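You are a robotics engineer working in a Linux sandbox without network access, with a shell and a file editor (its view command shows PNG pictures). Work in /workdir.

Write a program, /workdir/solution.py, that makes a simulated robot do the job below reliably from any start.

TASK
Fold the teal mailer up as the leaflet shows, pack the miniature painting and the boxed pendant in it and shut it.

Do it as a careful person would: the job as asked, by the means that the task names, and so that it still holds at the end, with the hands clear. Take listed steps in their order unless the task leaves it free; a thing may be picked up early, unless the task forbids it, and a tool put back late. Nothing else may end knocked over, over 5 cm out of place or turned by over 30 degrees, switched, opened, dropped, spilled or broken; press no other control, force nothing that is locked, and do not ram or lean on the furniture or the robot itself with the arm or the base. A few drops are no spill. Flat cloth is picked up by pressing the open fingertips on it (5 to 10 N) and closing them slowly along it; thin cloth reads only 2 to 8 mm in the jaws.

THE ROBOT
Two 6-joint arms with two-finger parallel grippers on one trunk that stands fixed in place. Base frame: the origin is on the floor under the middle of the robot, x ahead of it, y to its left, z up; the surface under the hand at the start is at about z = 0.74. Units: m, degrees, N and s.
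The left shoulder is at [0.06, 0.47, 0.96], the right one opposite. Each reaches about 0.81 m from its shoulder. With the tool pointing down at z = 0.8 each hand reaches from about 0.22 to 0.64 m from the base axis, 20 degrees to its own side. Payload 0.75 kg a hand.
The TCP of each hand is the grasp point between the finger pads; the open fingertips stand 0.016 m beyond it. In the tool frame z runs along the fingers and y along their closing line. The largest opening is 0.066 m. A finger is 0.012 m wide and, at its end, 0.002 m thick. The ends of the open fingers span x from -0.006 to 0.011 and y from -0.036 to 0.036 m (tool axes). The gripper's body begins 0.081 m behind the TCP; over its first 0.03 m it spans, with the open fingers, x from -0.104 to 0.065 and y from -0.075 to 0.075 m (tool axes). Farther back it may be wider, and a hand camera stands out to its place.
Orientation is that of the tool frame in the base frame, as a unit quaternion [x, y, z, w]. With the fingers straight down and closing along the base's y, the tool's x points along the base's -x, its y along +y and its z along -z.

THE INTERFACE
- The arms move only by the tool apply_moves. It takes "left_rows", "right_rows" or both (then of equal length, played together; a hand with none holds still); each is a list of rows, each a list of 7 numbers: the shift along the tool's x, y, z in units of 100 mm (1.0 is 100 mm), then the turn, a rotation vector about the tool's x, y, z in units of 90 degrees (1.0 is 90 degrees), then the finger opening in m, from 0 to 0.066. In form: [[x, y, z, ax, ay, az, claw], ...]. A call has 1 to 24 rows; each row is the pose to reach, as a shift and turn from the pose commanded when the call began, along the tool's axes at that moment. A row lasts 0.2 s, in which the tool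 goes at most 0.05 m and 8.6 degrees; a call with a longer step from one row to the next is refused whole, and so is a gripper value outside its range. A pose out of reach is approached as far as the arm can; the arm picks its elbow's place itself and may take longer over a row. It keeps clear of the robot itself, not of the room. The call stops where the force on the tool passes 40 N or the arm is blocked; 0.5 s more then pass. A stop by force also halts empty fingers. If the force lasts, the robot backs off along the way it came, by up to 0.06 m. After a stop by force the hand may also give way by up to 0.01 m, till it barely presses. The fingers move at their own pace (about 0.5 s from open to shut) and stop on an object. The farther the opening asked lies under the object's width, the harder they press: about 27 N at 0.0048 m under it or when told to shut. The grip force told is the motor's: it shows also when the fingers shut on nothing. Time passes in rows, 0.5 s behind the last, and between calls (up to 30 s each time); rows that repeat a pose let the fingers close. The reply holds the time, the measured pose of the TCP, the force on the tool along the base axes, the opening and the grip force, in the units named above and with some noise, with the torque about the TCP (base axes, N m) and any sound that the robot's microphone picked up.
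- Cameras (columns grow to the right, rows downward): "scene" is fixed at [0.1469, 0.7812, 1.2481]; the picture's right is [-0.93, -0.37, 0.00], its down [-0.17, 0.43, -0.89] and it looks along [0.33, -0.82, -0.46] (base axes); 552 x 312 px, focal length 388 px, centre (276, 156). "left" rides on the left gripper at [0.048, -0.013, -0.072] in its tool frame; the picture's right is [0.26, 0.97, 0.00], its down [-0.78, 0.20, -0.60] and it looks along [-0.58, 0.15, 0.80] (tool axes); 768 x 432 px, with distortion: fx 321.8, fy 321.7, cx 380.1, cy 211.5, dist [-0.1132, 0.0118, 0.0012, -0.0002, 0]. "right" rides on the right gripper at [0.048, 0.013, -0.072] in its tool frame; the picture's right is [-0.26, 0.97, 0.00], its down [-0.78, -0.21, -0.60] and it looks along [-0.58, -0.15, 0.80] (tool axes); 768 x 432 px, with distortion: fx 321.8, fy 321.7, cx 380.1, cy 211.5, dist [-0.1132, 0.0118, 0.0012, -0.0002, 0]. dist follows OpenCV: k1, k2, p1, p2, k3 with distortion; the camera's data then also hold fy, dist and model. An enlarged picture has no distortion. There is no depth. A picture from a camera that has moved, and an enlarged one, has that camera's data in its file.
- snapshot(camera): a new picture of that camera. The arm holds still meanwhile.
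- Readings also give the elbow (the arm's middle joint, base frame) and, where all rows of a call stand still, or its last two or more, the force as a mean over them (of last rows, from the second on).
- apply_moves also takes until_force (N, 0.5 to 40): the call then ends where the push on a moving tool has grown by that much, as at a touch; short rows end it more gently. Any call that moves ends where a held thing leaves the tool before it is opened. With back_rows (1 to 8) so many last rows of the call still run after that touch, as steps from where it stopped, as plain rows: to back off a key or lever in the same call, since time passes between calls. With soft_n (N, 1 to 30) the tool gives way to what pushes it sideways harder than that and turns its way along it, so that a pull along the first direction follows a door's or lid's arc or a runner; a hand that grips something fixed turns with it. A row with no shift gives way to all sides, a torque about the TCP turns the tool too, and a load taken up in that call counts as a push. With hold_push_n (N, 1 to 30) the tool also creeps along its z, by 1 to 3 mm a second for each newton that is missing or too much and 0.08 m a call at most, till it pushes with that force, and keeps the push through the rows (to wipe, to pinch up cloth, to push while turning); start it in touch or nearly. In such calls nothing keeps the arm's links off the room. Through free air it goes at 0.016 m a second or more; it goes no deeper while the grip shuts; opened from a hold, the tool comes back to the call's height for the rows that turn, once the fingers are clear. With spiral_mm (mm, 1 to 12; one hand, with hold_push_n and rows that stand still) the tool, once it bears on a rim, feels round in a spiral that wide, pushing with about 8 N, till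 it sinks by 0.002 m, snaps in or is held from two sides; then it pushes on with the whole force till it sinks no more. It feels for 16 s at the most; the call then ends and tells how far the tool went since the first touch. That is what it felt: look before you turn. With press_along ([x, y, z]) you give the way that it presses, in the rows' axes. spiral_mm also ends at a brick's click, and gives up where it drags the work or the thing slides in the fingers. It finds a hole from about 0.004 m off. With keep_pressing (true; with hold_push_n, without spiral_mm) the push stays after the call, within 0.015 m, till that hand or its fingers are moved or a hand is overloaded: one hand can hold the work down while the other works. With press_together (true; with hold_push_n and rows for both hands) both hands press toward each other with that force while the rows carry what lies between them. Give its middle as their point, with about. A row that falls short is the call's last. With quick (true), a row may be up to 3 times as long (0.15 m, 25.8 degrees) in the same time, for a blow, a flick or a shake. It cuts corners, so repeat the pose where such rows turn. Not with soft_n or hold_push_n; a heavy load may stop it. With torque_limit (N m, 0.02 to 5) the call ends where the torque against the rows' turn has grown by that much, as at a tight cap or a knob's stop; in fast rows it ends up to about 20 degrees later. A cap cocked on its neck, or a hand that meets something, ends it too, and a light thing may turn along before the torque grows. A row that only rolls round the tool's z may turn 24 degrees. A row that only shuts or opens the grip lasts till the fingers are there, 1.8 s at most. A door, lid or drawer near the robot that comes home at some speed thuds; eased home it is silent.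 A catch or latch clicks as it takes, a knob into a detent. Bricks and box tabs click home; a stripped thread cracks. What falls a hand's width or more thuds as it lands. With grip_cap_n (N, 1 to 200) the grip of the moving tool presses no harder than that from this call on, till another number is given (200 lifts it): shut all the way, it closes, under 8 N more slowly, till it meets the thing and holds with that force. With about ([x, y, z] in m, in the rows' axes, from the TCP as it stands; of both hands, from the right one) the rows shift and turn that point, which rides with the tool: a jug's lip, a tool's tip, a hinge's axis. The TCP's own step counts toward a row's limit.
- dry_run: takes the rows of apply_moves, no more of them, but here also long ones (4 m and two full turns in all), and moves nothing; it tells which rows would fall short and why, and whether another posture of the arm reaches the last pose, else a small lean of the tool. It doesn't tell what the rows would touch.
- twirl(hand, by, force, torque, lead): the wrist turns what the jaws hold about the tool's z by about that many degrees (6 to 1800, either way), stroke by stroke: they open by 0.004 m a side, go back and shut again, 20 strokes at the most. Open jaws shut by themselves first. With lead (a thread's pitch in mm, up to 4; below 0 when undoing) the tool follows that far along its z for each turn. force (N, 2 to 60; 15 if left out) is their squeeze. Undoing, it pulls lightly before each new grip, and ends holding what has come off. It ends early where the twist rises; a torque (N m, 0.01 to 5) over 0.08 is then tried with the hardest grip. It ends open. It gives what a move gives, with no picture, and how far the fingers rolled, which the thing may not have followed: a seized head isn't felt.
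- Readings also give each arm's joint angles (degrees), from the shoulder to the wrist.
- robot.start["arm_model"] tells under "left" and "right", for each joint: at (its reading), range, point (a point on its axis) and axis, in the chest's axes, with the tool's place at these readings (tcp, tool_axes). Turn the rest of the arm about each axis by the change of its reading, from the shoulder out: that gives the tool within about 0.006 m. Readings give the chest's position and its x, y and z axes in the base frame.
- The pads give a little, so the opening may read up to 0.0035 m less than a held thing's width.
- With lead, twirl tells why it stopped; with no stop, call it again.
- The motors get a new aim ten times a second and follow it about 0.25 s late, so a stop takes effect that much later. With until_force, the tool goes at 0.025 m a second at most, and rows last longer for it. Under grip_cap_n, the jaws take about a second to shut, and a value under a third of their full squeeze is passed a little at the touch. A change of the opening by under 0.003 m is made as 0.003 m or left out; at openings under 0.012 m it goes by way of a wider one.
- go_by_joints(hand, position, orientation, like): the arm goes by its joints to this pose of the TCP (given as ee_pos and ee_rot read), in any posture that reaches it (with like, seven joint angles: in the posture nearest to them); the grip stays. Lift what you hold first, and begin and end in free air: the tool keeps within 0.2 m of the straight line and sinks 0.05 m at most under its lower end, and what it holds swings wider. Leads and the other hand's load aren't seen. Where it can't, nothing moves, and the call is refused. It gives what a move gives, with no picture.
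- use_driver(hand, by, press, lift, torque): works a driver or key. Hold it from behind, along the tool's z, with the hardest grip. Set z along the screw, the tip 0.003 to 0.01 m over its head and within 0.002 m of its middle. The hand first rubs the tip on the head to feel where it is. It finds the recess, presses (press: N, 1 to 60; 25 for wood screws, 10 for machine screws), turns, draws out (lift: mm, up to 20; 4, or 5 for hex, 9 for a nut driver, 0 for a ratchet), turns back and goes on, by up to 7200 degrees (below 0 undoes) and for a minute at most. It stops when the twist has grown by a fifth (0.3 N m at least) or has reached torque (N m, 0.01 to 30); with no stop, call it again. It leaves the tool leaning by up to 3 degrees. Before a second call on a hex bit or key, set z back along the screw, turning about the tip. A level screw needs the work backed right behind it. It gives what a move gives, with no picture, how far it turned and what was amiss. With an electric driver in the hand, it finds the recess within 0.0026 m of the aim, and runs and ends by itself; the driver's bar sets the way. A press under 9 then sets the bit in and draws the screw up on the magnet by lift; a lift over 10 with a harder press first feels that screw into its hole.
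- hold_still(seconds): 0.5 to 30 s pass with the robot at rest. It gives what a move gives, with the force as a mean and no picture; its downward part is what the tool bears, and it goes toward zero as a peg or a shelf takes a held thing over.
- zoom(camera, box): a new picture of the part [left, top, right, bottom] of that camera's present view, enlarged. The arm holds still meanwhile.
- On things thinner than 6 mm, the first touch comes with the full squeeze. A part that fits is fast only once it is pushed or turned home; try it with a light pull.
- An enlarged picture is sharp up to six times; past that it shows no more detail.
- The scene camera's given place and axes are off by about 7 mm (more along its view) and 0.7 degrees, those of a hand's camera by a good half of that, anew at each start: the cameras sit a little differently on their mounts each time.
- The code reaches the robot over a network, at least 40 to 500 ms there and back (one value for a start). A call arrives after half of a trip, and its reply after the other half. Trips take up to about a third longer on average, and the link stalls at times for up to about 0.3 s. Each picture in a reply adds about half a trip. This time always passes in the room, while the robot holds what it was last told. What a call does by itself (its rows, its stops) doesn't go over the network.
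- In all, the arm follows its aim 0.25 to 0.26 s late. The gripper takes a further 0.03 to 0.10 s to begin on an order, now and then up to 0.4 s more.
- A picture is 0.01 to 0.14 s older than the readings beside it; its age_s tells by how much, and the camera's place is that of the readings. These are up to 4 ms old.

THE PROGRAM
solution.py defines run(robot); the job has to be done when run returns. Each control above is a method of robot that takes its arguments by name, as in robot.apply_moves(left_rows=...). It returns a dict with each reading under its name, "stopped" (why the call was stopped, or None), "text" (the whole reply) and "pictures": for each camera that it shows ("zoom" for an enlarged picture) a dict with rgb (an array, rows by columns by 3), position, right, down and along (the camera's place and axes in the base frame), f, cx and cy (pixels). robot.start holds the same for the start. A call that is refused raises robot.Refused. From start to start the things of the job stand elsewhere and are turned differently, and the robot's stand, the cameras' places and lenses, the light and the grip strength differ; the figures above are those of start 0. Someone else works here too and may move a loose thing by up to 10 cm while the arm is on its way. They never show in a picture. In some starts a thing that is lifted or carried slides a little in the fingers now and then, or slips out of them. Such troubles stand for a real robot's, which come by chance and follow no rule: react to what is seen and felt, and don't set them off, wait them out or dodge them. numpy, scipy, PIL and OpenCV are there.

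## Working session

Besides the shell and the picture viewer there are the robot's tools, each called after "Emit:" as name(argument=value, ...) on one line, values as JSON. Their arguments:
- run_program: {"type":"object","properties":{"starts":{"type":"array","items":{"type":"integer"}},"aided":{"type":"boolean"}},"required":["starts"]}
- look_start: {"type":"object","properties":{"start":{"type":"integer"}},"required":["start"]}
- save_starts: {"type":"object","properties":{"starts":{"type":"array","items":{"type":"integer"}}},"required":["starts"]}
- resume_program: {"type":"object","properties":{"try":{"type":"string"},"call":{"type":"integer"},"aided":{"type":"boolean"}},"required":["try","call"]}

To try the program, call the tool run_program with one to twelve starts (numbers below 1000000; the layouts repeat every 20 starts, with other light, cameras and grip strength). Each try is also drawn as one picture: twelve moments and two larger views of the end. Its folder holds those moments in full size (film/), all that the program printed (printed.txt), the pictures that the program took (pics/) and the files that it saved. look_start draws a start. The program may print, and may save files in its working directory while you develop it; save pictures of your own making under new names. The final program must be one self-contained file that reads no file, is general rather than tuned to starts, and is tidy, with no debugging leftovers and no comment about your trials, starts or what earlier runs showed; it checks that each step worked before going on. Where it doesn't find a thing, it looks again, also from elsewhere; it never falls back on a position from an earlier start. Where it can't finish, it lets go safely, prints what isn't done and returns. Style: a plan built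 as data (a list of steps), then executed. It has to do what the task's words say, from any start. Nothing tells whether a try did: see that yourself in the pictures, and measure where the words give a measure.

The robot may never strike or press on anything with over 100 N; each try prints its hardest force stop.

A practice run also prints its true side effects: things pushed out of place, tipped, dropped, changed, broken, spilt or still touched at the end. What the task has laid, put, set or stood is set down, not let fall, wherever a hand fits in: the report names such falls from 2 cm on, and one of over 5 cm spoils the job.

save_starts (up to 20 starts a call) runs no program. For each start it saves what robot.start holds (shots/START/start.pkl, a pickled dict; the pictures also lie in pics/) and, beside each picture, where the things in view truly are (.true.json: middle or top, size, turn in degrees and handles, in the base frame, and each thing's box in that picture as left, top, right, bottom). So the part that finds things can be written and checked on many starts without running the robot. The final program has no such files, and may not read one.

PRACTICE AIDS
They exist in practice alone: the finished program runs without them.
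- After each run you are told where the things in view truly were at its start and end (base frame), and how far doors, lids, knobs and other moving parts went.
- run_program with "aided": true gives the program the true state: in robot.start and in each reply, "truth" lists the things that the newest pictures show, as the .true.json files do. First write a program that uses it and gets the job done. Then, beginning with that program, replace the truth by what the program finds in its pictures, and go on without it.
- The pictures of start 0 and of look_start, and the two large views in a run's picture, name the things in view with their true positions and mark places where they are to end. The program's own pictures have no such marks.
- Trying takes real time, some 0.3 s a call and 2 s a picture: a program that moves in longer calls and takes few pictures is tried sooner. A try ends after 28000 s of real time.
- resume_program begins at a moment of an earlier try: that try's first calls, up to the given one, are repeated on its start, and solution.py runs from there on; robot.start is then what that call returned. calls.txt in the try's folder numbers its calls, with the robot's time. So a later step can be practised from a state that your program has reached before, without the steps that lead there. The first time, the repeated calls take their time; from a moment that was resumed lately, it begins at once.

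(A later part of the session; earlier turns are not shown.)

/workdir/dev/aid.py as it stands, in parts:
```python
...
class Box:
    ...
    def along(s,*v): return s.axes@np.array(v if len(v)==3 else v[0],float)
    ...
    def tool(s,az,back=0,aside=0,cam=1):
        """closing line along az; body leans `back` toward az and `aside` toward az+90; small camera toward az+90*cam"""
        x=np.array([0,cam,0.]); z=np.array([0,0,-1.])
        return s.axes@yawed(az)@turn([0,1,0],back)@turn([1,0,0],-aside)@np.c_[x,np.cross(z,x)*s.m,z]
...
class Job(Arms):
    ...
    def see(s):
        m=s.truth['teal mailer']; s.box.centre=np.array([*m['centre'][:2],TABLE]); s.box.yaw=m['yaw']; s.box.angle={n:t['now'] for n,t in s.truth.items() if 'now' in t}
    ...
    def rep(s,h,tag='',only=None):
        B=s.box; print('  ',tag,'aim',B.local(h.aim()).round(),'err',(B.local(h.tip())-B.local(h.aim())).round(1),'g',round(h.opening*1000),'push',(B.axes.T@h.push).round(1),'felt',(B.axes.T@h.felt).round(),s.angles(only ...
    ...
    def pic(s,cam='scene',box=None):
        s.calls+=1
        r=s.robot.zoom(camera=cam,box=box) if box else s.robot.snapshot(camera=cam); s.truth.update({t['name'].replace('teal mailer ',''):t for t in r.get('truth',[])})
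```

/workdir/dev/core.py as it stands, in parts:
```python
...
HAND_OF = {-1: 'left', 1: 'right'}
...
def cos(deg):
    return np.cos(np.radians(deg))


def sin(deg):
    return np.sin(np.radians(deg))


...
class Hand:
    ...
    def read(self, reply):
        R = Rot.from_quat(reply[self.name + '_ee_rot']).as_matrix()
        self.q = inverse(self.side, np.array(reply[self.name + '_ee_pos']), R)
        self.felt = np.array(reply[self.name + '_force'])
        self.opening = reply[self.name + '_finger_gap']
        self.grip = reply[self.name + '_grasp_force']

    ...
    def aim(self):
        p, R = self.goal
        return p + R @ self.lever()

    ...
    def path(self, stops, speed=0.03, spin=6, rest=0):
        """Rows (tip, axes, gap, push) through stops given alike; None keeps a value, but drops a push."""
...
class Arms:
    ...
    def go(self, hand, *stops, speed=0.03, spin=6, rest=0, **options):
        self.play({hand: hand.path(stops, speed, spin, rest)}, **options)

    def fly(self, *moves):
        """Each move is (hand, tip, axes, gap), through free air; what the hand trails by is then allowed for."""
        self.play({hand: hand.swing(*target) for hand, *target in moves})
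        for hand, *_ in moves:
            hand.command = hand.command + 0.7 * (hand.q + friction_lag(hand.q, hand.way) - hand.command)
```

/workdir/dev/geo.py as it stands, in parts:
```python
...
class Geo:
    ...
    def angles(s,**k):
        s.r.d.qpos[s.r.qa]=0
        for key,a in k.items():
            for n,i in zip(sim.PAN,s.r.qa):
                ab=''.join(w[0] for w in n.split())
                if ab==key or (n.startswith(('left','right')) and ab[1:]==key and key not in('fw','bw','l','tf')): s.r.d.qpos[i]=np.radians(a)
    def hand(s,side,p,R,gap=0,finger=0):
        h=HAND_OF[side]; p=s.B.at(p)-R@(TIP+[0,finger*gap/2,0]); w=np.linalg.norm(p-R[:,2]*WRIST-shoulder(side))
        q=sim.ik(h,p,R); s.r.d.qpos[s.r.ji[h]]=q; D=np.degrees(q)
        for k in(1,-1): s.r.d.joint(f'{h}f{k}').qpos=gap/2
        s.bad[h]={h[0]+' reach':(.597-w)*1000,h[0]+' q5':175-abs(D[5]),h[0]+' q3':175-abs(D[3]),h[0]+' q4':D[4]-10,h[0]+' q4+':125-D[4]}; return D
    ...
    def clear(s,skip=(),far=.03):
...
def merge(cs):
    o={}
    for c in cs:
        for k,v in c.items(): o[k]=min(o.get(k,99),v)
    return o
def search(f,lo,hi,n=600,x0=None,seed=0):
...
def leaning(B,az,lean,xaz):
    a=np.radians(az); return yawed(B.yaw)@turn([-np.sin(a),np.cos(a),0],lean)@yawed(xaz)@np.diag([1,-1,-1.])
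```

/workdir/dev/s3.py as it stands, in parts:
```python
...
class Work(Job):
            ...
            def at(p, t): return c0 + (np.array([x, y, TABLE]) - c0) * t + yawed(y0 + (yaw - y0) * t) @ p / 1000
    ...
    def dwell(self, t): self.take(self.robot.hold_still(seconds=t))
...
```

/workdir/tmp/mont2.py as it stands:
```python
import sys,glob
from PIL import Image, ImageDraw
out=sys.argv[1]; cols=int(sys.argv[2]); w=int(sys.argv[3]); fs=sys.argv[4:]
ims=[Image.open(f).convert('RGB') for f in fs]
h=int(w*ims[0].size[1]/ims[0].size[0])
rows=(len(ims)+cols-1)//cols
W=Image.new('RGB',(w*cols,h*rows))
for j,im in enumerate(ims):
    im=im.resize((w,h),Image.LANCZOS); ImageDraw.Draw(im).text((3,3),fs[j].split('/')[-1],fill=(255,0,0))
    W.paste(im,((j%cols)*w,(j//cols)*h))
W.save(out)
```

```bash
cd /workdir; cat dev/s3.py
```

```text
def rim(hinge, axis, point, deg):
    return hinge + turn(axis, deg) @ (np.array(point, float) - hinge)

class Work(Job):
    def press(self, hand, x, y, R, force=22, high=60):
        B = self.box; hand.finger = 0
        self.fly((hand, B.at(x, y, high), R, 0.0))
        self.fly((hand, B.at(x, y, 12)))
        self.go(hand, (B.at(x, y, 3),), speed=0.005)
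        self.go(hand, (None, None, None, [0, 0, -force]), rest=1)
        self.holder = hand
    def unpress(self, rise=0.07):
        hand = self.holder; self.holder = None
        self.go(hand, (None,), (hand.aim() - hand.goal[1][:, 2] * rise,))
    def braced(self, hand, *stops, share=0.7, **k):
        rows = hand.path(stops, **k); H = self.holder
        if H is None: return self.play({hand: rows})
        self.play({hand: rows, H: [(H.aim(), H.goal[1], H.gap, np.r_[-share * r[3][:2], H.push[2]]) for r in rows]})
    def catch(self, hand, edge, az, R, push, over=True):
        B = self.box; out = heading(az); edge = np.array([*edge, 0.]); hand.finger = int(np.sign(R[:, 1] @ B.along(out)))
        if over: self.fly((hand, B.at(edge + 7 * out + [0, 0, 40]), R, OPEN))
        self.fly((hand, B.at(edge + 7 * out + [0, 0, 6])))
        self.go(hand, (B.at(edge + 7 * out + [0, 0, -1]), None, None, [0, 0, -3]), speed=0.003)
        self.braced(hand, (B.at(edge + [0, 0, -1]), None, None, B.along(push) * min(1, 5 / np.linalg.norm(push)) + [0, 0, -3]), (None, None, None, B.along(push) + [0, 0, -4]))
    def drag(self, x, y, yaw):
        B = self.box; L, R = self.hands[-1], self.hands[1]
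        for k in range(2):
            self.see(); c0, y0 = B.centre.copy(), B.yaw
            if np.hypot(x - c0[0], y - c0[1]) < 0.006 and abs(yaw - y0) < 2.5: break
            spots = {h: np.array([118. * h.side, 0, 3]) for h in (L, R)}
            T = {h: yawed(-90 - y0) @ B.tool(90 - 90 * h.side, 20, 0, -h.side) for h in spots}
            for z in (60, 12): self.fly(*[(h, B.at(p + [0, 0, z]), T[h], 0.0) for h, p in spots.items()])
            self.play({h: h.path([(B.at(p),), (None, None, None, [0, 0, -12])], 0.005, rest=1) for h, p in spots.items()})
            def at(p, t): return c0 + (np.array([x, y, TABLE]) - c0) * t + yawed(y0 + (yaw - y0) * t) @ p / 1000
            def ff(p, t): d = at(p, t) - at(p, t - .01); return d / np.linalg.norm(d) * 5.3 + [0, 0, -12]
            self.play({h: h.path([(at(p, t), None, None, ff(p, t)) for t in np.linspace(0, 1, 6)] + [(None, None, None, [0, 0, -12])], 0.012) for h, p in spots.items()})
            for h in spots: self.rep(h, 'drag')
            self.play({h: h.path([(None,), (h.aim() + [0, 0, .06],)]) for h in spots}); self.chk('drag')
        self.see()
    def sweep(self, hand, stop, angles, name, gain=0.6):
        extra = np.zeros(3); out = ''
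        for a in angles:
            p, R, gap, push = stop(a)
            self.braced(hand, (p, R, gap, push + extra), speed=0.006)
            m = hand.missing_push(); extra = np.clip(extra + gain * m, -10, 10)
            out += f" | {a:.0f}>{self.now(name):.0f} {(yawed(self.box.yaw).T@(hand.push-m))[1:].round(1)} e{(self.box.local(hand.tip())-self.box.local(hand.aim()))[1:].round()}"
        print(out)
    def front1(self):
        B = self.box; L, R = self.hands[-1], self.hands[1]; hinge, axis = np.array([0, -51.4, 1.5]), [-1, 0, 0]
        self.fly((R, B.at(120, -40, 120), B.tool(270, 0, 0, -1), OPEN))
        self.press(L, -6, 22, B.lean(131, 36, 5)); self.rep(L, 'hold'); self.chk('hold'); self.see()
        way = heading(100)
        self.catch(R, (32, -110.3), 270, B.tool(270, 4, 0, -1), 13 * way); self.rep(R, 'caught'); self.chk('catch', 1)
        for a in (8, 16, 22, 28):
            self.braced(R, (B.at(rim(hinge, axis, [32, -110.3, -1], a)), None, None, B.along(way) * np.interp(a, [20, 40], [13, 10])), speed=0.004); self.rep(R, a)
        self.braced(R, (B.at(rim(hinge, axis, [32, -110.3, -1], 20)),), (B.at(32, -120, 12),), speed=0.005); self.chk('pass 1')
    def front2(self):
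        B = self.box; L, R = self.hands[-1], self.hands[1]; hinge, axis = np.array([0, -51.4, 1.5]), [-1, 0, 0]
        self.see(); a0 = B.angle['front wall']
        if a0 < 6: raise Trouble('no set')
        self.go(R, (B.at(32, -118, 3),), speed=0.005)
        edge = lambda a: rim(hinge, axis, [32, -110.3, 0], a)
        over = edge(a0)[2] - 3
        def stop(a):
            p = edge(a) - [0, 0, over] if a < 90 else rim(hinge, axis, [32, -51.4 - 57 + over, 0], a)
            h = np.interp(a, [a0, a0 + 10, 45, 60, 90, 150], [2, 6, 6, 5, 4.5, 2])
            return B.at(p), B.tool(270, np.interp(a, [60, 90], [4, 0]), np.interp(a, [45, 100], [0, 20]), -1), np.interp(a, [80, 110], [OPEN, .03]), B.along(0, h, 0)
        for a in np.arange(a0, 56, 10): self.braced(R, stop(a), speed=0.005); self.rep(R, round(a))
        self.sweep(R, stop, list(range(65, 140, 10)) + [141, 144], 'front wall'); self.dwell(6); self.rep(R, 'top'); self.chk('top', 1)
        self.braced(R, *[stop(a)[:3] for a in (130, 110, 90, 75)], speed=0.01); self.go(R, (R.aim() + B.along(0, -.01, .05),)); self.chk('back')
    def dwell(self, t): self.take(self.robot.hold_still(seconds=t))
    def wing_stop(self, a, h, over=15):
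        B = self.box; hinge, axis = np.array([0, 51.6, 1.5]), [1, 0, 0]
        p = rim(hinge, axis, [97, 196.8, 0], a) - [0, 0, over] if a < 90 else rim(hinge, axis, [97, 196.8 - over, 0], a)
        return B.at(p), B.tool(np.interp(a, [10, 70], [70, 90]), np.interp(a, [0, 25, 50, 90], [6, 10, 10, 0]), -np.interp(a, [20, 90], [12, 25]), 1), OPEN, B.along(heading(np.interp(a, [20, 70], [248, 262]))) * h
    def back1(self):
        B = self.box; L, R = self.hands[-1], self.hands[1]; hinge, axis = np.array([0, 51.6, 1.5]), [1, 0, 0]
        self.unpress(); self.see()
        self.fly((R, B.at(160, 0, 150)))
        self.press(L, -2, -4, B.lean(220, 4, 124), high=80); self.rep(L, 'hold'); self.chk('hold'); self.see()
        way = heading(248); self.fly((R, B.at(150, 170, 90), B.tool(70, 6, -12, 1), OPEN))
        self.catch(R, (95, 197.5), 70, B.tool(70, 6, -12, 1), 9 * way); self.rep(R, 'caught'); self.chk('catch', 1)
        for a in (8, 16, 22, 28):
            self.braced(R, (B.at(rim(hinge, axis, [95, 197.5, -1], a)), None, None, B.along(way) * 9), speed=0.006); self.rep(R, a)
        self.dwell(2); self.rep(R, 'dwell')
        self.braced(R, (B.at(rim(hinge, axis, [95, 197.5, -1], 14)), None, None, B.along(way) * 4), (B.at(100, 206, 25),), speed=0.008); self.rep(R, 'off'); self.chk('pass 1')
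    def back2(self):
        B = self.box; L, R = self.hands[-1], self.hands[1]
        self.see(); a0 = B.angle['back wall'] + .6 * B.angle['lid']; over = min(15, 147 * sin(a0))
        self.catch(R, (97, 196.8), 70, B.tool(70, 6, -12, 1), 4 * heading(248), over=False); self.rep(R, 'caught')
        for a in np.r_[15, 25:80:10]: self.braced(R, self.wing_stop(a, np.interp(a, [15, 30, 45, 75], [5, 5, 3, 1.5]), np.interp(a, [45, 65], [over, 15])), speed=0.008); self.rep(R, round(a))
        self.chk('up', 1)
        self.braced(R, *[self.wing_stop(a, 0) for a in (60, 45, 33)], speed=0.015); self.rep(R, 'off')
    def back3(self):
        B = self.box; L, R = self.hands[-1], self.hands[1]
        self.unpress(0.09); self.see()
        self.fly((L, B.at(-122, -12, 100), B.lean(168, 39, 43)))
        self.press(L, -122, -12, B.lean(168, 39, 43), high=50); self.rep(L, 'hold'); self.chk('hold'); self.see()
        for a in list(range(45, 140, 14)) + [138, 144, 150]: self.braced(R, self.wing_stop(a, np.interp(a, [45, 60, 120, 145], [1, 1.3, 1, .5])), speed=0.012); self.rep(R, round(a))
        self.dwell(6); self.chk('top', 1)
        self.braced(R, *[self.wing_stop(a, 0) for a in (130, 115, 100, 88, 78)], speed=0.015); self.go(R, (R.aim() + B.along(.05, 0, .04),)); self.chk('back')
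    def ear(self, side, front):
        B = self.box; B.m = side; H = self.hands[side]; H.finger = 0; self.see(); sg = -1 if front else 1
        name = f"{HAND_OF[side]} {'front' if front else 'back'} ear"; phi = B.angle['front wall' if front else 'back wall']
        A, Z = np.array([[(25, 47, -11), (-25, 49, -117)], [(-20, 44, -79), (3, 43, -160)]][front], float)
        u = np.array([0, sg * cos(phi), sin(phi)]); n = np.array([0, -sg * sin(phi), cos(phi)]); X = np.array([1., 0, 0])
        def stop(a, off=0, force=0):
            out = sin(a) * X - cos(a) * n
            p = np.array([85, 51.5 * sg, 1.5]) + 15 * u + 37 * (cos(a) * X + sin(a) * n) + out * (off + np.interp(a, [0, 40, 80, 152], [[6, 4, 4, 6], [8, 5, 4, 6]][front]))
            return B.at(p), B.lean(*(A + (Z - A) * min(a, 152) / 152)), 0.0, -B.along(out) * force
        p, R, *_ = stop(0, 9)
        self.fly((H, B.at(200, 0, 110), R, 0.0)); self.fly((H, p + B.along(.045, .002 * sg, .035))); self.fly((H, p)); self.rep(H, 'at', [name]); self.chk('at')
        self.go(H, stop(0, 0, 1), *[stop(a, 0, 2) for a in range(15, 76, 15)], speed=0.008); self.rep(H, 75, [name])
        self.go(H, *[stop(a, 0, 1.8) for a in range(90, 151, 15)], stop(154, 0, 1.8), speed=0.008); self.rep(H, 154, [name, 'wall']); self.chk('top', front)
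        self.dwell(6); self.pic(HAND_OF[side]); self.rep(H, 'dwell', [name])
        self.go(H, *[stop(a, 2) for a in (130, 110, 90)], stop(80, 5), (B.at(150, 10 * sg, 70),), speed=0.015); self.chk('out'); self.pic(HAND_OF[side])
    def hold(self, side):
        """the hand other than `side` holds the base"""
        B = self.box; B.m = side; H = self.hands[-side]
        old = self.holder
        if old: self.unpress(0.09); self.fly((old, B.at(230 * old.side * side, -10, 130)))
        self.see(); R = B.lean(215, 10, 91)
        self.fly((H, B.at(-190, -15, 130), R, 0.0)); self.fly((H, B.at(-56, -14, 90)))
        self.press(H, -46, -10, R, high=70); self.rep(H, 'hold'); self.chk('hold', 1)
    def side1(self, side):
        B = self.box; B.m = side; H = self.hands[side]; self.see(); hinge, axis = np.array([149, 0, 1.5]), [0, -1, 0]; N = [HAND_OF[side] + w for w in (' outer', ' wall top', ' inner')]
        R = B.tool(0, 7, -6, -1); way = heading(182)
        self.fly((H, B.at(215, -20, 100), R, OPEN))
        self.catch(H, (211, -26), 0, R, 9 * way); self.rep(H, 'caught', N); self.chk('catch')
        for a in (10, 20, 30, 40, 50):
            self.braced(H, (B.at(rim(hinge, axis, [211, -26, -1], a)), None, None, B.along(way) * np.interp(a, [25, 50], [9, 5])), speed=0.005); self.rep(H, a, N)
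        self.chk('lifted', 1)
        self.braced(H, (B.at(rim(hinge, axis, [211, -26, -1], 30)), None, None, B.along(way) * 1), (B.at(222, -26, 25),), (B.at(235, -26, 60),), speed=0.01); self.chk('pass 1'); self.pic()
    def side2(self, side):
        B = self.box; B.m = side; H = self.hands[side]; self.see(); hinge, axis = np.array([88.3, 0, 1.5]), [0, -1, 0]; N = [HAND_OF[side] + w for w in (' outer', ' wall top', ' inner')]
        Y = -4; T = lambda lean: B.tool(0, lean, -5, -1)
        H.finger = -int(np.sign(T(0)[:, 1] @ B.along(1, 0, 0)))
        self.fly((H, B.at(240, Y, 60), T(36), 0.0)); self.fly((H, B.at(230, Y, 16))); self.fly((H, B.at(224, Y, 6))); self.chk('low')
        def stop(a, r, lean, f): return B.at(rim(hinge, axis, [88.3 + r, Y, -1], a)), T(lean), 0.0, B.along(-1, 0, .3) * f
        self.braced(H, (B.at(207, Y, 6), None, None, B.along(-1, 0, 0)), speed=0.005); self.rep(H, 'under', N)
        for a, r, lean in ((10, 116, 38), (20, 113, 42), (40, 110, 45), (60, 104, 45), (75, 92, 42), (88, 80, 38)):
            self.braced(H, stop(a, r, lean, 2), speed=0.01); self.rep(H, a, N)
        self.chk('up', 1)
    def straighten(self, side, front):
        B = self.box; B.m = side; H = self.hands[side]; H.finger = 0; self.see(); sg = -1 if front else 1
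        if front:
            self.fly((H, B.at(190, -30, 90), B.lean(-20, 44, -79), 0.0)); self.fly((H, B.at(135, -85, 50))); self.fly((H, B.at(76, -82, 28))); self.chk('at')
            self.go(H, (B.at(76, -59, 28), None, None, B.along(0, 2, 0)), speed=0.006, rest=1); self.rep(H, 'pushed', ['t wall', 'k wall']); self.chk('pushed', 1)
            self.go(H, (B.at(76, -80, 28),), (B.at(150, -85, 60),), speed=0.015); self.chk('out')
        else:
            p, R, *_ = self.wing_stop(62, 0); H.finger = int(np.sign(R[:, 1] @ B.along(0, 1, 0)))
            self.fly((H, B.at(200, 60, 130), R, OPEN)); self.fly((H, p + B.along(.05, 0, .02))); self.fly((H, p)); self.chk('at')
            self.go(H, self.wing_stop(78, .3), self.wing_stop(91, .5), speed=0.012, rest=1); self.rep(H, 'pushed', ['t wall', 'k wall']); self.chk('pushed', 1)
            self.go(H, self.wing_stop(75, 0), (self.wing_stop(75, 0)[0] + B.along(.06, 0, .03),), speed=0.02); self.chk('out')
    def side3(self, side):
        B = self.box; B.m = side; H = self.hands[side]; N = [HAND_OF[side] + w for w in (' outer', ' wall top', ' inner')] + ['t wall', 'k wall']
        Y = -4; T = lambda lean: B.tool(0, lean, -np.interp(lean, [5, 30], [23, 3]), -1)
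        def stop(psi, r, lean, f, gap=None):
            d = np.array([-sin(psi), 0, cos(psi)]); out = np.array([cos(psi), 0, sin(psi)]); top = np.clip(psi - 30, psi / 3, 90)
            p = np.array([88.3, Y, 60.4]) + 7 * np.array([-sin(top), 0, cos(top)]) + r * d + 2.5 * out
            if gap is None: gap = min(OPEN, (90.5 - p[0]) / cos(lean) / 1000)
            return B.at(p), T(lean), gap, -B.along(out) * f
        for k in ((35, 12, 36, 5, .012), (50, 10, 33, 8, .018), (70, 10, 28, 9, .024), (90, 11, 24, 9), (105, 13, 21, 8), (118, 17, 18, 6), (135, 27, 12, 3.5), (150, 35, 7, 2), (165, 38, 2, 1), (180, 38, 0, 0)):
            self.braced(H, stop(*k), speed=0.006); self.rep(H, k[0], N)
            if k[0] in (90, 150): self.chk(k[0], 1)
            if k[0] == 135: old = self.holder; self.unpress(0.09); self.fly((old, B.at(-200, -20, 130)))
        H.squeeze = 0.004; self.go(H, (None,), rest=3); self.rep(H, 'squeezed', N); self.pic(HAND_OF[side])
        self.go(H, (H.aim() - [0, 0, .005], None, None, [0, 0, -12]), speed=0.002, rest=2); self.rep(H, 'pressed', N); self.go(H, (None,)); H.squeeze = 0
        H.finger = 0; self.go(H, (None, None, 0.02), rest=2); self.rep(H, 'opened', N); self.pic(HAND_OF[-side])
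PLAN = [('drag', 0.355, 0.0, -90), ('front1',), ('front2',), ('back1',), ('back2',), ('back3',),
        ('ear', 1, 0), ('ear', 1, 1), ('hold', -1), ('ear', -1, 0), ('ear', -1, 1), ('straighten', -1, 1), ('straighten', -1, 0), ('side1', -1), ('side2', -1), ('side3', -1)]
def run(robot):
    w = Work(robot)
    try:
        if LOCAL and os.environ.get('FROM'): w.done = int(os.environ['FROM']); w.see(); exec(os.environ.get('PRE', ''))
        for i, (name, *args) in enumerate(PLAN[:int(os.environ.get('TO', 99))]):
            if i >= w.done: getattr(w, name)(*args); w.mark(i + 1)
    except Trouble as e: print('TROUBLE', e); w.mark(99)
```

```bash
cd /workdir
python3 - <<'E'
import pickle
L=pickle.load(open('runs/037_start6/log.pkl','rb'))
print(len(L))
for r in L[-8:]:
    print({k:v for k,v in r.items() if k not in('truth','text') and 'sound' in k.lower()}, [x for x in r['text'].split('\n') if 'ound' in x or 'click' in x])
print(L[-1]['text'])
print(L[-1].keys())
for t in L[-1]['truth']: print(t)
E
cat runs/037_start6/printed.txt | tail -30; ls runs/037_start6 runs/037_start6/pics
```

```text
29
{} []
{} []
{} []
{} []
{} []
{} []
{} []
{} []
clock: 370.8
left_ee_pos: [0.3495, 0.074, 0.7789]
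left_ee_rot: [0.023, 0.976, -0.02, 0.214]
left_force: [-1.4, 2.7, 3.0]
left_mean force: [-1.21, 3.0, 3.62]
left_torque: [0.28, -0.05, 0.08]
left_finger_gap: 0.0203
left_grasp_force: 0.0
left_joint angles: [61.9, 35.6, 0.0, 98.7, -35.5, 36.4, 86.3]
left_elbow: [0.1649, 0.2731, 1.169]
right_ee_pos: [0.3306, -0.2046, 0.8855]
right_ee_rot: [0.994, -0.051, 0.027, -0.092]
right_force: [0.5, 0.5, -0.3]
right_mean force: [0.3, 0.29, 0.1]
right_torque: [-0.03, 0.06, -0.02]
right_finger_gap: 0.0
right_grasp_force: 23.0
right_joint angles: [41.7, 7.2, 0.0, 116.9, 7.2, 46.3, -137.0]
right_elbow: [0.1321, -0.406, 1.25]
left joints allow a turn about the tool's z of: [260.0, -90.0]
chest position: [-0.0001, -0.0, 0.9601]
chest axes: [[1.0, 0.0, 0.0], [0.0, 1.0, 0.0], [0.0, 0.0, 1.0]]
dict_keys(['stopped', 'text', 'clock', 'left_ee_pos', 'left_ee_rot', 'left_force', 'left_mean force', 'left_torque', 'left_finger_gap', 'left_grasp_force', 'left_joint angles', 'left_elbow', 'right_ee_pos', 'right_ee_rot', 'right_force', 'right_mean force', 'right_torque', 'right_finger_gap', 'right_grasp_force', 'right_joint angles', 'right_elbow', "left joints allow a turn about the tool's z of", 'chest position', 'chest axes', 'truth'])
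{'name': 'teal mailer', 'centre': [0.363, 0.001, 0.741], 'size': [0.176, 0.103, 0.003], 'yaw': -91.0, 'tilt': 0, 'foot_top_z': [0.74, 0.743]}
{'name': 'miniature painting', 'centre': [0.365, 0.304, 0.748], 'size': [0.051, 0.076, 0.017], 'yaw': -84.0, 'tilt': 0, 'foot_top_z': [0.74, 0.757]}
{'name': 'teal mailer inside', 'top': [0.367, 0.001, 0.743], 'size': [0.132, 0.076], 'yaw': -91.0}
{'name': 'teal mailer left inner wall', 'centre': [0.364, 0.082, 0.774], 'handles': [[0.364, 0.082, 0.752]], 'moves': 'turns', 'axis': [1.0, -0.02, 0.0], 'pivot': [0.364, 0.083, 0.802], 'now': 105.1, 'shut_open': [90.0, 0.0]}
{'name': 'teal mailer left outer wall', 'centre': [0.364, 0.089, 0.771], 'moves': 'turns', 'axis': [1.0, -0.02, 0.0], 'pivot': [0.364, 0.089, 0.741], 'now': 89.7, 'shut_open': [90.0, 0.0]}
{'name': 'teal mailer left front ear', 'centre': [0.332, 0.086, 0.772], 'handles': [[0.349, 0.086, 0.77]], 'moves': 'turns', 'axis': [0.12, 0.0, -0.99], 'pivot': [0.309, 0.087, 0.772], 'now': 89.4, 'shut_open': [90.0, 0.0]}
{'name': 'teal mailer left wall top', 'centre': [0.364, 0.086, 0.802], 'moves': 'turns', 'axis': [1.0, -0.02, 0.0], 'pivot': [0.364, 0.089, 0.801], 'now': 73.9, 'shut_open': [90.0, 0.0]}
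{'name': 'teal mailer left back ear', 'centre': [0.397, 0.085, 0.772], 'handles': [[0.38, 0.086, 0.771]], 'moves': 'turns', 'axis': [0.14, 0.0, 0.99], 'pivot': [0.42, 0.085, 0.771], 'now': 89.4, 'shut_open': [90.0, 0.0]}
{'name': 'teal mailer front wall', 'centre': [0.308, 0.002, 0.77], 'moves': 'turns', 'axis': [0.02, 1.0, 0.0], 'pivot': [0.311, 0.002, 0.741], 'now': 83.4, 'shut_open': [90.0, 0.0]}
{'name': 'teal mailer left lid wing', 'centre': [0.43, 0.098, 0.85], 'handles': [[0.432, 0.118, 0.86]], 'moves': 'turns', 'axis': [0.13, 0.0, 0.99], 'pivot': [0.43, 0.076, 0.848], 'now': 0.1, 'shut_open': [90.0, 0.0]}
{'name': 'teal mailer back wall', 'centre': [0.418, 0.0, 0.771], 'moves': 'turns', 'axis': [-0.02, -1.0, 0.0], 'pivot': [0.414, 0.0, 0.741], 'now': 82.0, 'shut_open': [90.0, 0.0]}
{'name': 'teal mailer lid', 'centre': [0.429, -0.001, 0.849], 'moves': 'turns', 'axis': [-0.02, -1.0, 0.0], 'pivot': [0.422, 0.0, 0.8], 'now': 0.7, 'shut_open': [90.0, 0.0]}
{'name': 'teal mailer right lid wing', 'centre': [0.426, -0.099, 0.85], 'handles': [[0.427, -0.12, 0.86]], 'moves': 'turns', 'axis': [-0.13, 0.0, -0.99], 'pivot': [0.427, -0.078, 0.848], 'now': 1.2, 'shut_open': [90.0, 0.0]}
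{'name': 'teal mailer right inner wall', 'centre': [0.359, -0.182, 0.742], 'handles': [[0.359, -0.203, 0.742]], 'moves': 'turns', 'axis': [-1.0, 0.02, 0.0], 'pivot': [0.36, -0.153, 0.742], 'now': -0.1, 'shut_open': [90.0, 0.0]}
{'name': 'teal mailer right wall top', 'centre': [0.36, -0.15, 0.742], 'moves': 'turns', 'axis': [-1.0, 0.02, 0.0], 'pivot': [0.36, -0.147, 0.742], 'now': 0.3, 'shut_open': [90.0, 0.0]}
{'name': 'teal mailer right front ear', 'centre': [0.329, -0.084, 0.772], 'handles': [[0.346, -0.084, 0.77]], 'moves': 'turns', 'axis': [-0.12, 0.0, 0.99], 'pivot': [0.306, -0.083, 0.772], 'now': 89.9, 'shut_open': [90.0, 0.0]}
NOTE ['taken']
NOTE ['taken']
   under aim [207.  -4.   6.] err [ 2.7  0.5 -2.4] g 0 push [-1.  0.  0.] felt [ 8. -6.  6.] [360.   2.] y-91 t0 liw=15
   10 aim [203.  -4.  19.] err [ 1.7  1.3 -2. ] g 0 push [-2.   0.   0.6] felt [-1.  5. -6.] [360.   2.] y-91 t0 liw=23 lwt=5
   20 aim [195.  -4.  38.] err [-0.7  1.1 -0.5] g 0 push [-2.   0.   0.6] felt [-2.  5. -6.] [360.   2.] y-91 t0 liw=29 low=6 lwt=8
   40 aim [174.  -4.  70.] err [-0.6  0.3 -1.7] g 0 push [-2.   0.   0.6] felt [ 1.  0. -7.] [360.   2.] y-91 t0 liw=32 low=20 lwt=11
   60 aim [142.  -4.  90.] err [ 0.2  0.4 -0.8] g 0 push [-2.   0.   0.6] felt [ 3.  0. -5.] [360.   2.] y-91 t0 liw=39 low=35 lwt=14
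   75 aim [115.  -4.  90.] err [-0.3 -1.  -1.2] g 0 push [-2.   0.   0.6] felt [ 6. -5.  3.] [360.   2.] y-91 t0 liw=28 low=64 lwt=8
   88 aim [94. -4. 81.] err [-1.1 -1.4 -0.3] g 0 push [-2.   0.   0.6] felt [ 5. -5.  3.] [360.   2.] y-91 t0 liw=23 low=82 lwt=5
== step 15 done, call 173, t 348 [360.   2.] y-91 t0 bw=82 fw=84 lbe=91 lfe=94 liw=23 low=82 lwt=5 rbe=91 rfe=92
   35 aim [82. -4. 79.] err [-2.1 -2.6 -1. ] g 12 push [-4.1  0.  -2.9] felt [ 7. -5.  5.] [360.   2.] y-91 t0 bw=82 fw=84 liw=27 low=91 lwt=9
   50 aim [80. -4. 75.] err [-3.8 -2.7 -0.2] g 19 push [-5.1 -0.  -6.1] felt [ 4. -4.  8.] [360.   2.] y-91 t0 bw=82 fw=84 liw=37 low=91 lwt=14
   70 aim [75. -4. 72.] err [-2.5 -2.8 -2.7] g 22 push [-3.1  0.  -8.5] felt [ 4. -1.  8.] [360.   2.] y-91 t0 bw=81 fw=84 liw=41 low=88 lwt=43
   90 aim [71. -4. 66.] err [ 1.4 -3.  -7.4] g 22 push [-0.  0. -9.] felt [ 6. -6.  8.] [360.   2.] y-91 t0 bw=82 fw=84 liw=37 low=87 lwt=76
   105 aim [68. -4. 61.] err [-0.3 -3.  -3.5] g 22 push [ 2.1 -0.  -7.7] felt [ 4. -6. 12.] [360.   2.] y-91 t0 bw=83 fw=84 liw=41 low=91 lwt=74
   118 aim [65. -4. 55.] err [ 3.9  0.1 -5. ] g 27 push [ 2.8 -0.  -5.3] felt [ 3. -3.  5.] [360.   2.] y-91 t0 bw=83 fw=84 liw=52 low=88 lwt=83
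   135 aim [60. -4. 43.] err [ 4.7  1.3 -2.9] g 30 push [ 2.5 -0.  -2.5] felt [ 6. -4.  5.] [360.   2.] y-91 t0 bw=83 fw=84 liw=56 low=88 lwt=89
   150 aim [62. -4. 31.] err [ 4.8  2.2 -2.6] g 28 push [ 1.7 -0.  -1. ] felt [ 5. -3.  3.] [361.   6.] y-91 t0 bw=83 fw=83 liw=62 low=89 lwt=90
   165 aim [69. -4. 24.] err [1.4 2.2 1.8] g 20 push [ 1.  -0.  -0.3] felt [ 8. -4.  7.] [361.   3.] y-91 t0 bw=83 fw=83 liw=74 low=89 lwt=90
NOTE ['stopped in row 2 (left hand): the held thing left the tool; the commanded pose is now the measured one']
   180 aim [79. -4. 22.] err [ 1.1  0.9 -0.3] g 11 push [0. 0. 0.] felt [ 3. -1.  0.] [361.   4.] y-91 t0 bw=82 fw=83 liw=109 low=90 lwt=70
   squeezed aim [79. -4. 22.] err [ 1.   0.9 -0.2] g 8 push [0. 0. 0.] felt [ 1. -0.  0.] [361.   3.] y-91 t0 bw=82 fw=83 liw=110 low=90 lwt=70
   pressed aim [79. -4. 17.] err [-0.9  1.7  4.1] g 8 push [  0.   0. -12.] felt [ 8. -5. 18.] [362.   1.] y-91 t0 bw=82 fw=83 liw=107 low=90 lwt=73
   opened aim [85. -4. 17.] err [-3.   1.1  3.5] g 20 push [0. 0. 0.] felt [ 3. -1.  3.] [363.   1.] y-91 t0 bw=82 fw=83 liw=105 low=90 lwt=74
== step 16 done, call 192, t 371 [363.   1.] y-91 t0 bw=82 fw=83 lbe=89 lfe=89 liw=105 low=90 lwt=74 rbe=91 rfe=90
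runs/037_start6:
calls.txt
film
film.png
log.pkl
pics
printed.txt
solution.py
state15.pkl
state16.pkl

runs/037_start6/pics:
206_scene.json
206_scene.png
232_left.json
232_left.png
237_right.json
237_right.png
```

```bash
cd /workdir; python3 - <<'E'
import pickle
L=pickle.load(open('runs/037_start6/log.pkl','rb'))
for r in L:
    x=[x for x in r['text'].split('\n') if not x.startswith(('left_','right_','chest'))]
    T={t['name']:t.get('now') for t in r['truth']}
    print(x[:3], [T.get('teal mailer left '+k) for k in ('outer wall','wall top','inner wall')])
E
python3 tmp/mont2.py tmp/a.png 2 700 runs/037_start6/pics/232_left.png runs/037_start6/pics/237_right.png
```

```text
['taken'] [0.3, 1.0, 15.7]
['taken'] [0.3, 1.0, 15.7]
['clock: 336.9', "left joints allow a turn about the tool's z of: [130.0, -210.0]"] [None, 1.0, 15.7]
['clock: 338.1', "left joints allow a turn about the tool's z of: [120.0, -220.0]"] [0.3, 1.0, 15.7]
['clock: 338.9', "left joints allow a turn about the tool's z of: [120.0, -230.0]"] [0.3, 1.0, 15.7]
['clock: 340.3', "left joints allow a turn about the tool's z of: [120.0, -220.0]", "right joints allow a turn about the tool's z of: [290.0, -50.0]"] [-0.0, -0.0, 15.2]
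['clock: 341.3', "left joints allow a turn about the tool's z of: [120.0, -220.0]", "right joints allow a turn about the tool's z of: [290.0, -50.0]"] [0.3, 4.7, 23.0]
['clock: 342.5', "left joints allow a turn about the tool's z of: [120.0, -220.0]", "right joints allow a turn about the tool's z of: [290.0, -50.0]"] [6.1, 8.0, 28.7]
['clock: 343.9', "left joints allow a turn about the tool's z of: [130.0, -220.0]", "right joints allow a turn about the tool's z of: [290.0, -50.0]"] [20.2, 11.0, 32.3]
['clock: 345.4', "left joints allow a turn about the tool's z of: [140.0, -210.0]", "right joints allow a turn about the tool's z of: [290.0, -50.0]"] [35.3, 14.4, 39.4]
['clock: 346.6', "left joints allow a turn about the tool's z of: [150.0, -200.0]", "right joints allow a turn about the tool's z of: [290.0, -50.0]"] [63.5, 7.6, 27.7]
['clock: 347.8', "left joints allow a turn about the tool's z of: [160.0, -190.0]", "right joints allow a turn about the tool's z of: [290.0, -50.0]"] [82.1, 5.4, 23.3]
['clock: 349.4', "left joints allow a turn about the tool's z of: [170.0, -180.0]", "right joints allow a turn about the tool's z of: [290.0, -50.0]"] [90.7, 8.6, 27.0]
['clock: 350.3', "left joints allow a turn about the tool's z of: [170.0, -170.0]", "right joints allow a turn about the tool's z of: [290.0, -50.0]"] [91.0, 14.0, 37.3]
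['clock: 351.4', "left joints allow a turn about the tool's z of: [190.0, -160.0]", "right joints allow a turn about the tool's z of: [290.0, -50.0]"] [87.5, 43.0, 40.7]
['clock: 352.6', "left joints allow a turn about the tool's z of: [200.0, -140.0]", "right joints allow a turn about the tool's z of: [290.0, -50.0]"] [87.0, 75.7, 36.7]
['clock: 353.6', "left joints allow a turn about the tool's z of: [210.0, -130.0]", "right joints allow a turn about the tool's z of: [290.0, -50.0]"] [90.7, 74.2, 40.9]
['clock: 354.6', "left joints allow a turn about the tool's z of: [230.0, -120.0]", "right joints allow a turn about the tool's z of: [290.0, -50.0]"] [87.6, 83.4, 51.7]
['clock: 355.8', "left joints allow a turn about the tool's z of: [240.0, -100.0]", "right joints allow a turn about the tool's z of: [290.0, -50.0]"] [88.3, 89.4, 55.7]
['clock: 358.2', "right joints allow a turn about the tool's z of: [290.0, -50.0]"] [88.3, 89.5, 55.4]
['clock: 359.8', "right joints allow a turn about the tool's z of: [310.0, -30.0]"] [88.2, 89.1, 54.1]
['clock: 361.4', "left joints allow a turn about the tool's z of: [260.0, -90.0]"] [88.6, 89.8, 62.3]
['clock: 362.4', "left joints allow a turn about the tool's z of: [260.0, -90.0]"] [89.1, 90.0, 73.6]
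['clock: 364.2', "left joints allow a turn about the tool's z of: [260.0, -90.0]", 'stopped in row 2 (left hand): the held thing left the tool; the commanded pose is now the measured one'] [89.8, 69.9, 108.7]
['clock: 365.0', "left joints allow a turn about the tool's z of: [260.0, -90.0]"] [89.8, 69.9, 108.7]
['clock: 366.4', "left joints allow a turn about the tool's z of: [260.0, -90.0]"] [89.9, 70.4, 109.7]
['clock: 368.2', "left joints allow a turn about the tool's z of: [260.0, -90.0]"] [90.0, 73.1, 107.1]
['clock: 369.4', "left joints allow a turn about the tool's z of: [260.0, -90.0]"] [89.9, 73.8, 106.4]
['clock: 370.8', "left joints allow a turn about the tool's z of: [260.0, -90.0]"] [89.7, 73.9, 105.1]
```

View /workdir/tmp/a.png

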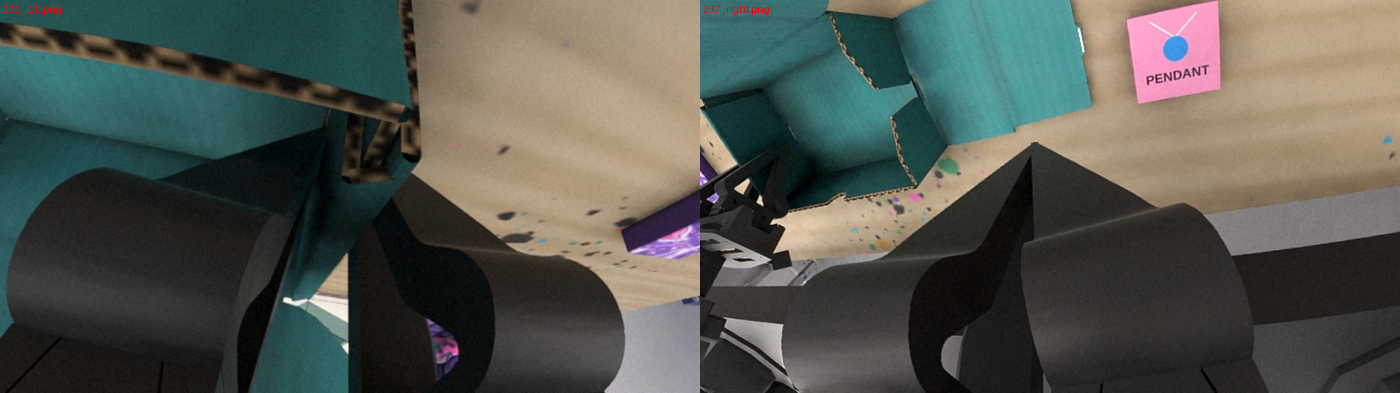

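```bash
cd /workdir; cp dev/s3.py dev/s4.py; python3 - <<'E'
s=open('dev/s4.py').read()
s=s.replace("PLAN = [","""    def seat(self, side):
        B = self.box; B.m = side; H = self.hands[side]; N = [HAND_OF[side] + w for w in (' outer', ' wall top', ' inner')] + ['t wall', 'k wall']
        self.go(H, (None, None, 0.04), rest=2); self.rep(H, 'wide', N)
        self.go(H, (H.aim() + [0, 0, .065],), speed=0.015); self.rep(H, 'up', N); self.dwell(3); self.pic(HAND_OF[-side]); self.rep(H, 'waited', N); self.see()
        R = B.tool(90, 0, 10, 1)
        R = B.tool(0, 0, -15, -1)
        self.fly((H, B.at(83, -4, 80), R, 0.0)); self.fly((H, B.at(83, -4, 70)))
        self.go(H, (B.at(83, -4, 64),), speed=0.003); self.rep(H, 'on', N)
        for f in (4, 8, 12, 16, 22): self.go(H, (None, None, None, [0, 0, -f]), rest=1); self.rep(H, f, N)
        self.go(H, (None,), (H.aim() + [0, 0, .03],)); self.dwell(3); self.pic(HAND_OF[-side]); self.rep(H, 'off', N); self.pic(HAND_OF[-side], [0, 60, 200, 230])
PLAN = [""").replace("('side3', -1)]","('side3', -1), ('seat', -1)]")
open('dev/s4.py','w').write(s)
E
cat dev/core.py dev/aid.py dev/s4.py > solution.py; cp runs/037_start6/state16.pkl state.pkl
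```

```text
(no output)
```

Emit:
resume_program(try="037_start6", call=192, aided=true)

```text
start 6: the program ran to its end; ended at 392 s after 16 calls; force stops 0; side effects: none; picture: runs/038_start6/film.png
truly, at the start (base frame, m): teal mailer middle [0.35, -0.008, 0.741], turned -108.0 degrees; miniature painting middle [0.365, 0.304, 0.748], turned -84.0 degrees; teal mailer inside top [0.354, -0.009, 0.743], turned -108.0 degrees; boxed pendant middle [0.338, -0.267, 0.749], turned -91.0 degrees; teal mailer right wall top middle [0.303, -0.152, 0.741], turned to -0.0 degrees (shut 90.0, open 0.0); teal mailer right outer wall middle [0.314, -0.12, 0.741], turned to -0.0 degrees (shut 90.0, open 0.0); teal mailer right inner wall middle [0.293, -0.182, 0.741], turned to -0.0 degrees (shut 90.0, open 0.0); teal mailer right back ear middle [0.392, -0.135, 0.741], turned to 0.0 degrees (shut 90.0, open 0.0); teal mailer right front ear middle [0.241, -0.085, 0.741], turned to -0.0 degrees (shut 90.0, open 0.0); teal mailer right lid wing middle [0.472, -0.152, 0.741], turned to 0.0 degrees (shut 90.0, open 0.0); teal mailer back wall middle [0.428, -0.034, 0.741], turned to -0.0 degrees (shut 90.0, open 0.0); teal mailer left front ear middle [0.308, 0.119, 0.741], turned to -0.0 degrees (shut 90.0, open 0.0); teal mailer front wall middle [0.274, 0.017, 0.741], turned to 0.0 degrees (shut 90.0, open 0.0); teal mailer left wall top middle [0.398, 0.135, 0.741], turned to -0.0 degrees (shut 90.0, open 0.0); teal mailer left inner wall middle [0.408, 0.165, 0.741], turned to -0.0 degrees (shut 90.0, open 0.0); teal mailer left outer wall middle [0.387, 0.104, 0.741], turned to -0.0 degrees (shut 90.0, open 0.0)
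truly, at the end (base frame, m): teal mailer middle [0.363, 0.001, 0.741], turned -92.0 degrees; miniature painting middle [0.365, 0.304, 0.748], turned -84.0 degrees; teal mailer inside top [0.367, 0.001, 0.743], turned -92.0 degrees; boxed pendant middle [0.338, -0.267, 0.749], turned -91.0 degrees; teal mailer left wall top middle [0.366, 0.086, 0.8], turned to 93.7 degrees (shut 90.0, open 0.0); teal mailer left lid wing middle [0.423, 0.098, 0.851], turned to 0.1 degrees (shut 90.0, open 0.0); teal mailer left inner wall middle [0.366, 0.082, 0.771], turned to 85.6 degrees (shut 90.0, open 0.0); teal mailer left outer wall middle [0.366, 0.089, 0.771], turned to 89.5 degrees (shut 90.0, open 0.0); teal mailer left front ear middle [0.336, 0.087, 0.77], turned to 89.4 degrees (shut 90.0, open 0.0); teal mailer left back ear middle [0.396, 0.085, 0.77], turned to 89.4 degrees (shut 90.0, open 0.0); teal mailer lid middle [0.42, -0.001, 0.85], turned to -1.3 degrees (shut 90.0, open 0.0); teal mailer front wall middle [0.311, 0.002, 0.771], turned to 88.4 degrees (shut 90.0, open 0.0); teal mailer back wall middle [0.416, -0.001, 0.771], turned to 87.9 degrees (shut 90.0, open 0.0); teal mailer tuck flap middle [0.424, -0.001, 0.926], turned to -0.2 degrees (shut 90.0, open 0.0); teal mailer right lid wing middle [0.417, -0.099, 0.851], turned to 1.2 degrees (shut 90.0, open 0.0); teal mailer right inner wall middle [0.358, -0.182, 0.742], turned to -0.1 degrees (shut 90.0, open 0.0)
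truly, parts that move: teal mailer right wall top turns from 90 (shut) to 0 (open) degrees: -0 at the start, -0 to 0.4 on the way, 0.3 at the end; teal mailer right outer wall turns from 90 (shut) to 0 (open) degrees: -0 at the start, -0 to 0.2 on the way, 0.1 at the end; teal mailer right inner wall turns from 90 (shut) to 0 (open) degrees: -0 at the start, -0.1 to -0 on the way, -0.1 at the end; teal mailer right back ear turns from 90 (shut) to 0 (open) degrees: 0 at the start, 0 to 90.7 on the way, 90.7 at the end; teal mailer right front ear turns from 90 (shut) to 0 (open) degrees: -0 at the start, -0 to 92.6 on the way, 89.9 at the end; teal mailer right lid wing turns from 90 (shut) to 0 (open) degrees: 0 at the start, 0 to 1.3 on the way, 1.2 at the end; teal mailer back wall turns from 90 (shut) to 0 (open) degrees: -0 at the start, -0 to 87.9 on the way, 87.9 at the end; teal mailer left front ear turns from 90 (shut) to 0 (open) degrees: -0 at the start, -0 to 97 on the way, 89.4 at the end
NOTE ['taken']
NOTE ['taken']
   wide aim [86. -7. 17.] err [-3.2  1.1  2.9] g 40 push [0. 0. 0.] felt [ 4. -2.  2.] [363.   1.] y-91 t0 bw=82 fw=83 liw=105 low=90 lwt=74
   up aim [86. -7. 82.] err [ 0.3 -1.5  1. ] g 40 push [0. 0. 0.] felt [ 0.  1. -6.] [363.   1.] y-91 t0 bw=82 fw=83 liw=105 low=90 lwt=74
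   waited aim [86. -7. 82.] err [-0.7 -1.3  2.4] g 40 push [0. 0. 0.] felt [ 0.  1. -6.] [363.   1.] y-91 t0 bw=82 fw=83 liw=105 low=90 lwt=74
   on aim [83. -4. 64.] err [ 2.3 -0.9 -0.1] g 0 push [0. 0. 0.] felt [ 5. -4.  6.] [363.   1.] y-91 t0 bw=82 fw=83 liw=102 low=90 lwt=77
   4 aim [83. -4. 64.] err [ 1.7 -0.7 -0.3] g 0 push [ 0.  0. -4.] felt [ 3. -2.  8.] [363.   0.] y-91 t0 bw=82 fw=83 liw=100 low=90 lwt=79
NOTE ['heard: click']
   8 aim [83. -4. 64.] err [ 1.7 -0.7 -0.5] g 0 push [ 0.  0. -8.] felt [ 2. -2. 12.] [363.   0.] y-91 t0 bw=82 fw=85 liw=99 low=90 lwt=80
   12 aim [83. -4. 64.] err [ 1.1 -0.7 -1.1] g 0 push [  0.   0. -12.] felt [ 3. -2. 18.] [363.   0.] y-91 t0 bw=86 fw=88 liw=93 low=90 lwt=86
   16 aim [83. -4. 64.] err [ 0.9 -0.7 -1.2] g 0 push [  0.   0. -16.] felt [ 3. -2. 20.] [363.   0.] y-91 t0 bw=86 fw=88 liw=91 low=90 lwt=88
   22 aim [83. -4. 64.] err [ 0.9 -0.8 -1.6] g 0 push [  0.   0. -22.] felt [ 2. -2. 24.] [363.   0.] y-91 t0 bw=87 fw=88 liw=86 low=90 lwt=93
   off aim [83. -4. 94.] err [-0.3 -0.2  0.6] g 0 push [0. 0. 0.] felt [-1.  0. -5.] [363.   1.] y-92 t0 bw=88 fw=88 liw=86 low=90 lwt=94
== step 17 done, call 208, t 392 [363.   1.] y-92 t0 bw=88 fw=88 lbe=89 lfe=89 liw=86 low=90 lwt=94 rbe=91 rfe=90
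```

```bash
cd /workdir
cat > tmp/g5.py <<'E'
import sys; sys.path.insert(0,'dev'); from geo import *
G=Geo(.36); B=G.B
def wing(a,x,r=44):
    yl=55.5-7*cos(a)*(a<90); c=np.array([77.2+r*cos(a)+1.5*sin(a),yl-r*sin(a)+1.5*cos(a)+2*(a<80),112])
    gap=min(66,yl+3-c[1]) if a>100 else 66
    return c,B.tool(90,x[1],-x[0],x[2]),gap/1000
for cam in(1,-1):
  def f(x):
    cs=[]; G.hand(-1,[x[0],x[1],3],leaning(B,x[2],x[3],x[4]))
    for a in(0,45,90,125,157):
        G.angles(fw=88,bw=88,fe=90,be=90,ow=90,wt=90,iw=90,l=8*(a<60),rlw=a); p,R,g=wing(a,[x[5],0,cam]); D=G.hand(1,p,R,g,-int(np.sign(R[:,1]@B.along(0,1,0))))
        cs.append(G.clear(['right finger&right lid wing','right finger&|lid','left finger&base']))
    c=merge(cs); c['x']=x[0]-10; return c
  print(cam); search(f,[10,-22,150,0,-180,45],[45,10,260,50,180,85],500)
E
python3 tmp/g5.py
```

```text
1
0.9 [ 19.  -7. 237.  22.   1.  80.] ['l q5 7', 'x 9', 'left rail|lid 12', 'left rail|right lid wing 14', 'left d405|front wall 15', 'left cam|right lid wing 17']
0.5 [ 25.  -9. 232.  21. -16.  78.] ['left rail|right lid wing 6', 'left rail|right finger-1 7', 'left rail|lid 13', 'x 15', 'left rail|front wall 18', 'left finger-1|front wall 18']
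-3.2 [ 32.  -2. 235.  28. -13.  62.] ['right finger1|tuck flap 5', 'right cam|tuck flap 7', 'left d405|left wall top 8', 'left rail|right lid wing 8', 'left rail|front wall 10', 'left rail|lid 10']
-1
0.4 [ 24.  -1. 252.  25.  -9.  85.] ['left rail|right lid wing 9', 'left rail|right finger1 9', 'l q5 10', 'left rail|lid 12', 'x 14', 'left cam|right wall top 16']
0.4 [ 20. -10. 226.  22.   2.  71.] ['x 10', 'left d405|left wall top 10', 'l q5 11', 'right finger-1|tuck flap 11', 'left d405|left outer wall 11', 'left rail|lid 11']
-3.7 [ 29.  -4. 233.  27. -15.  58.] ['right finger-1|tuck flap -0', 'left rail|lid 9', 'left rail|right lid wing 10', 'left rail|front wall 11', 'left rail|right finger1 11', 'left d405|left outer wall 12']
```

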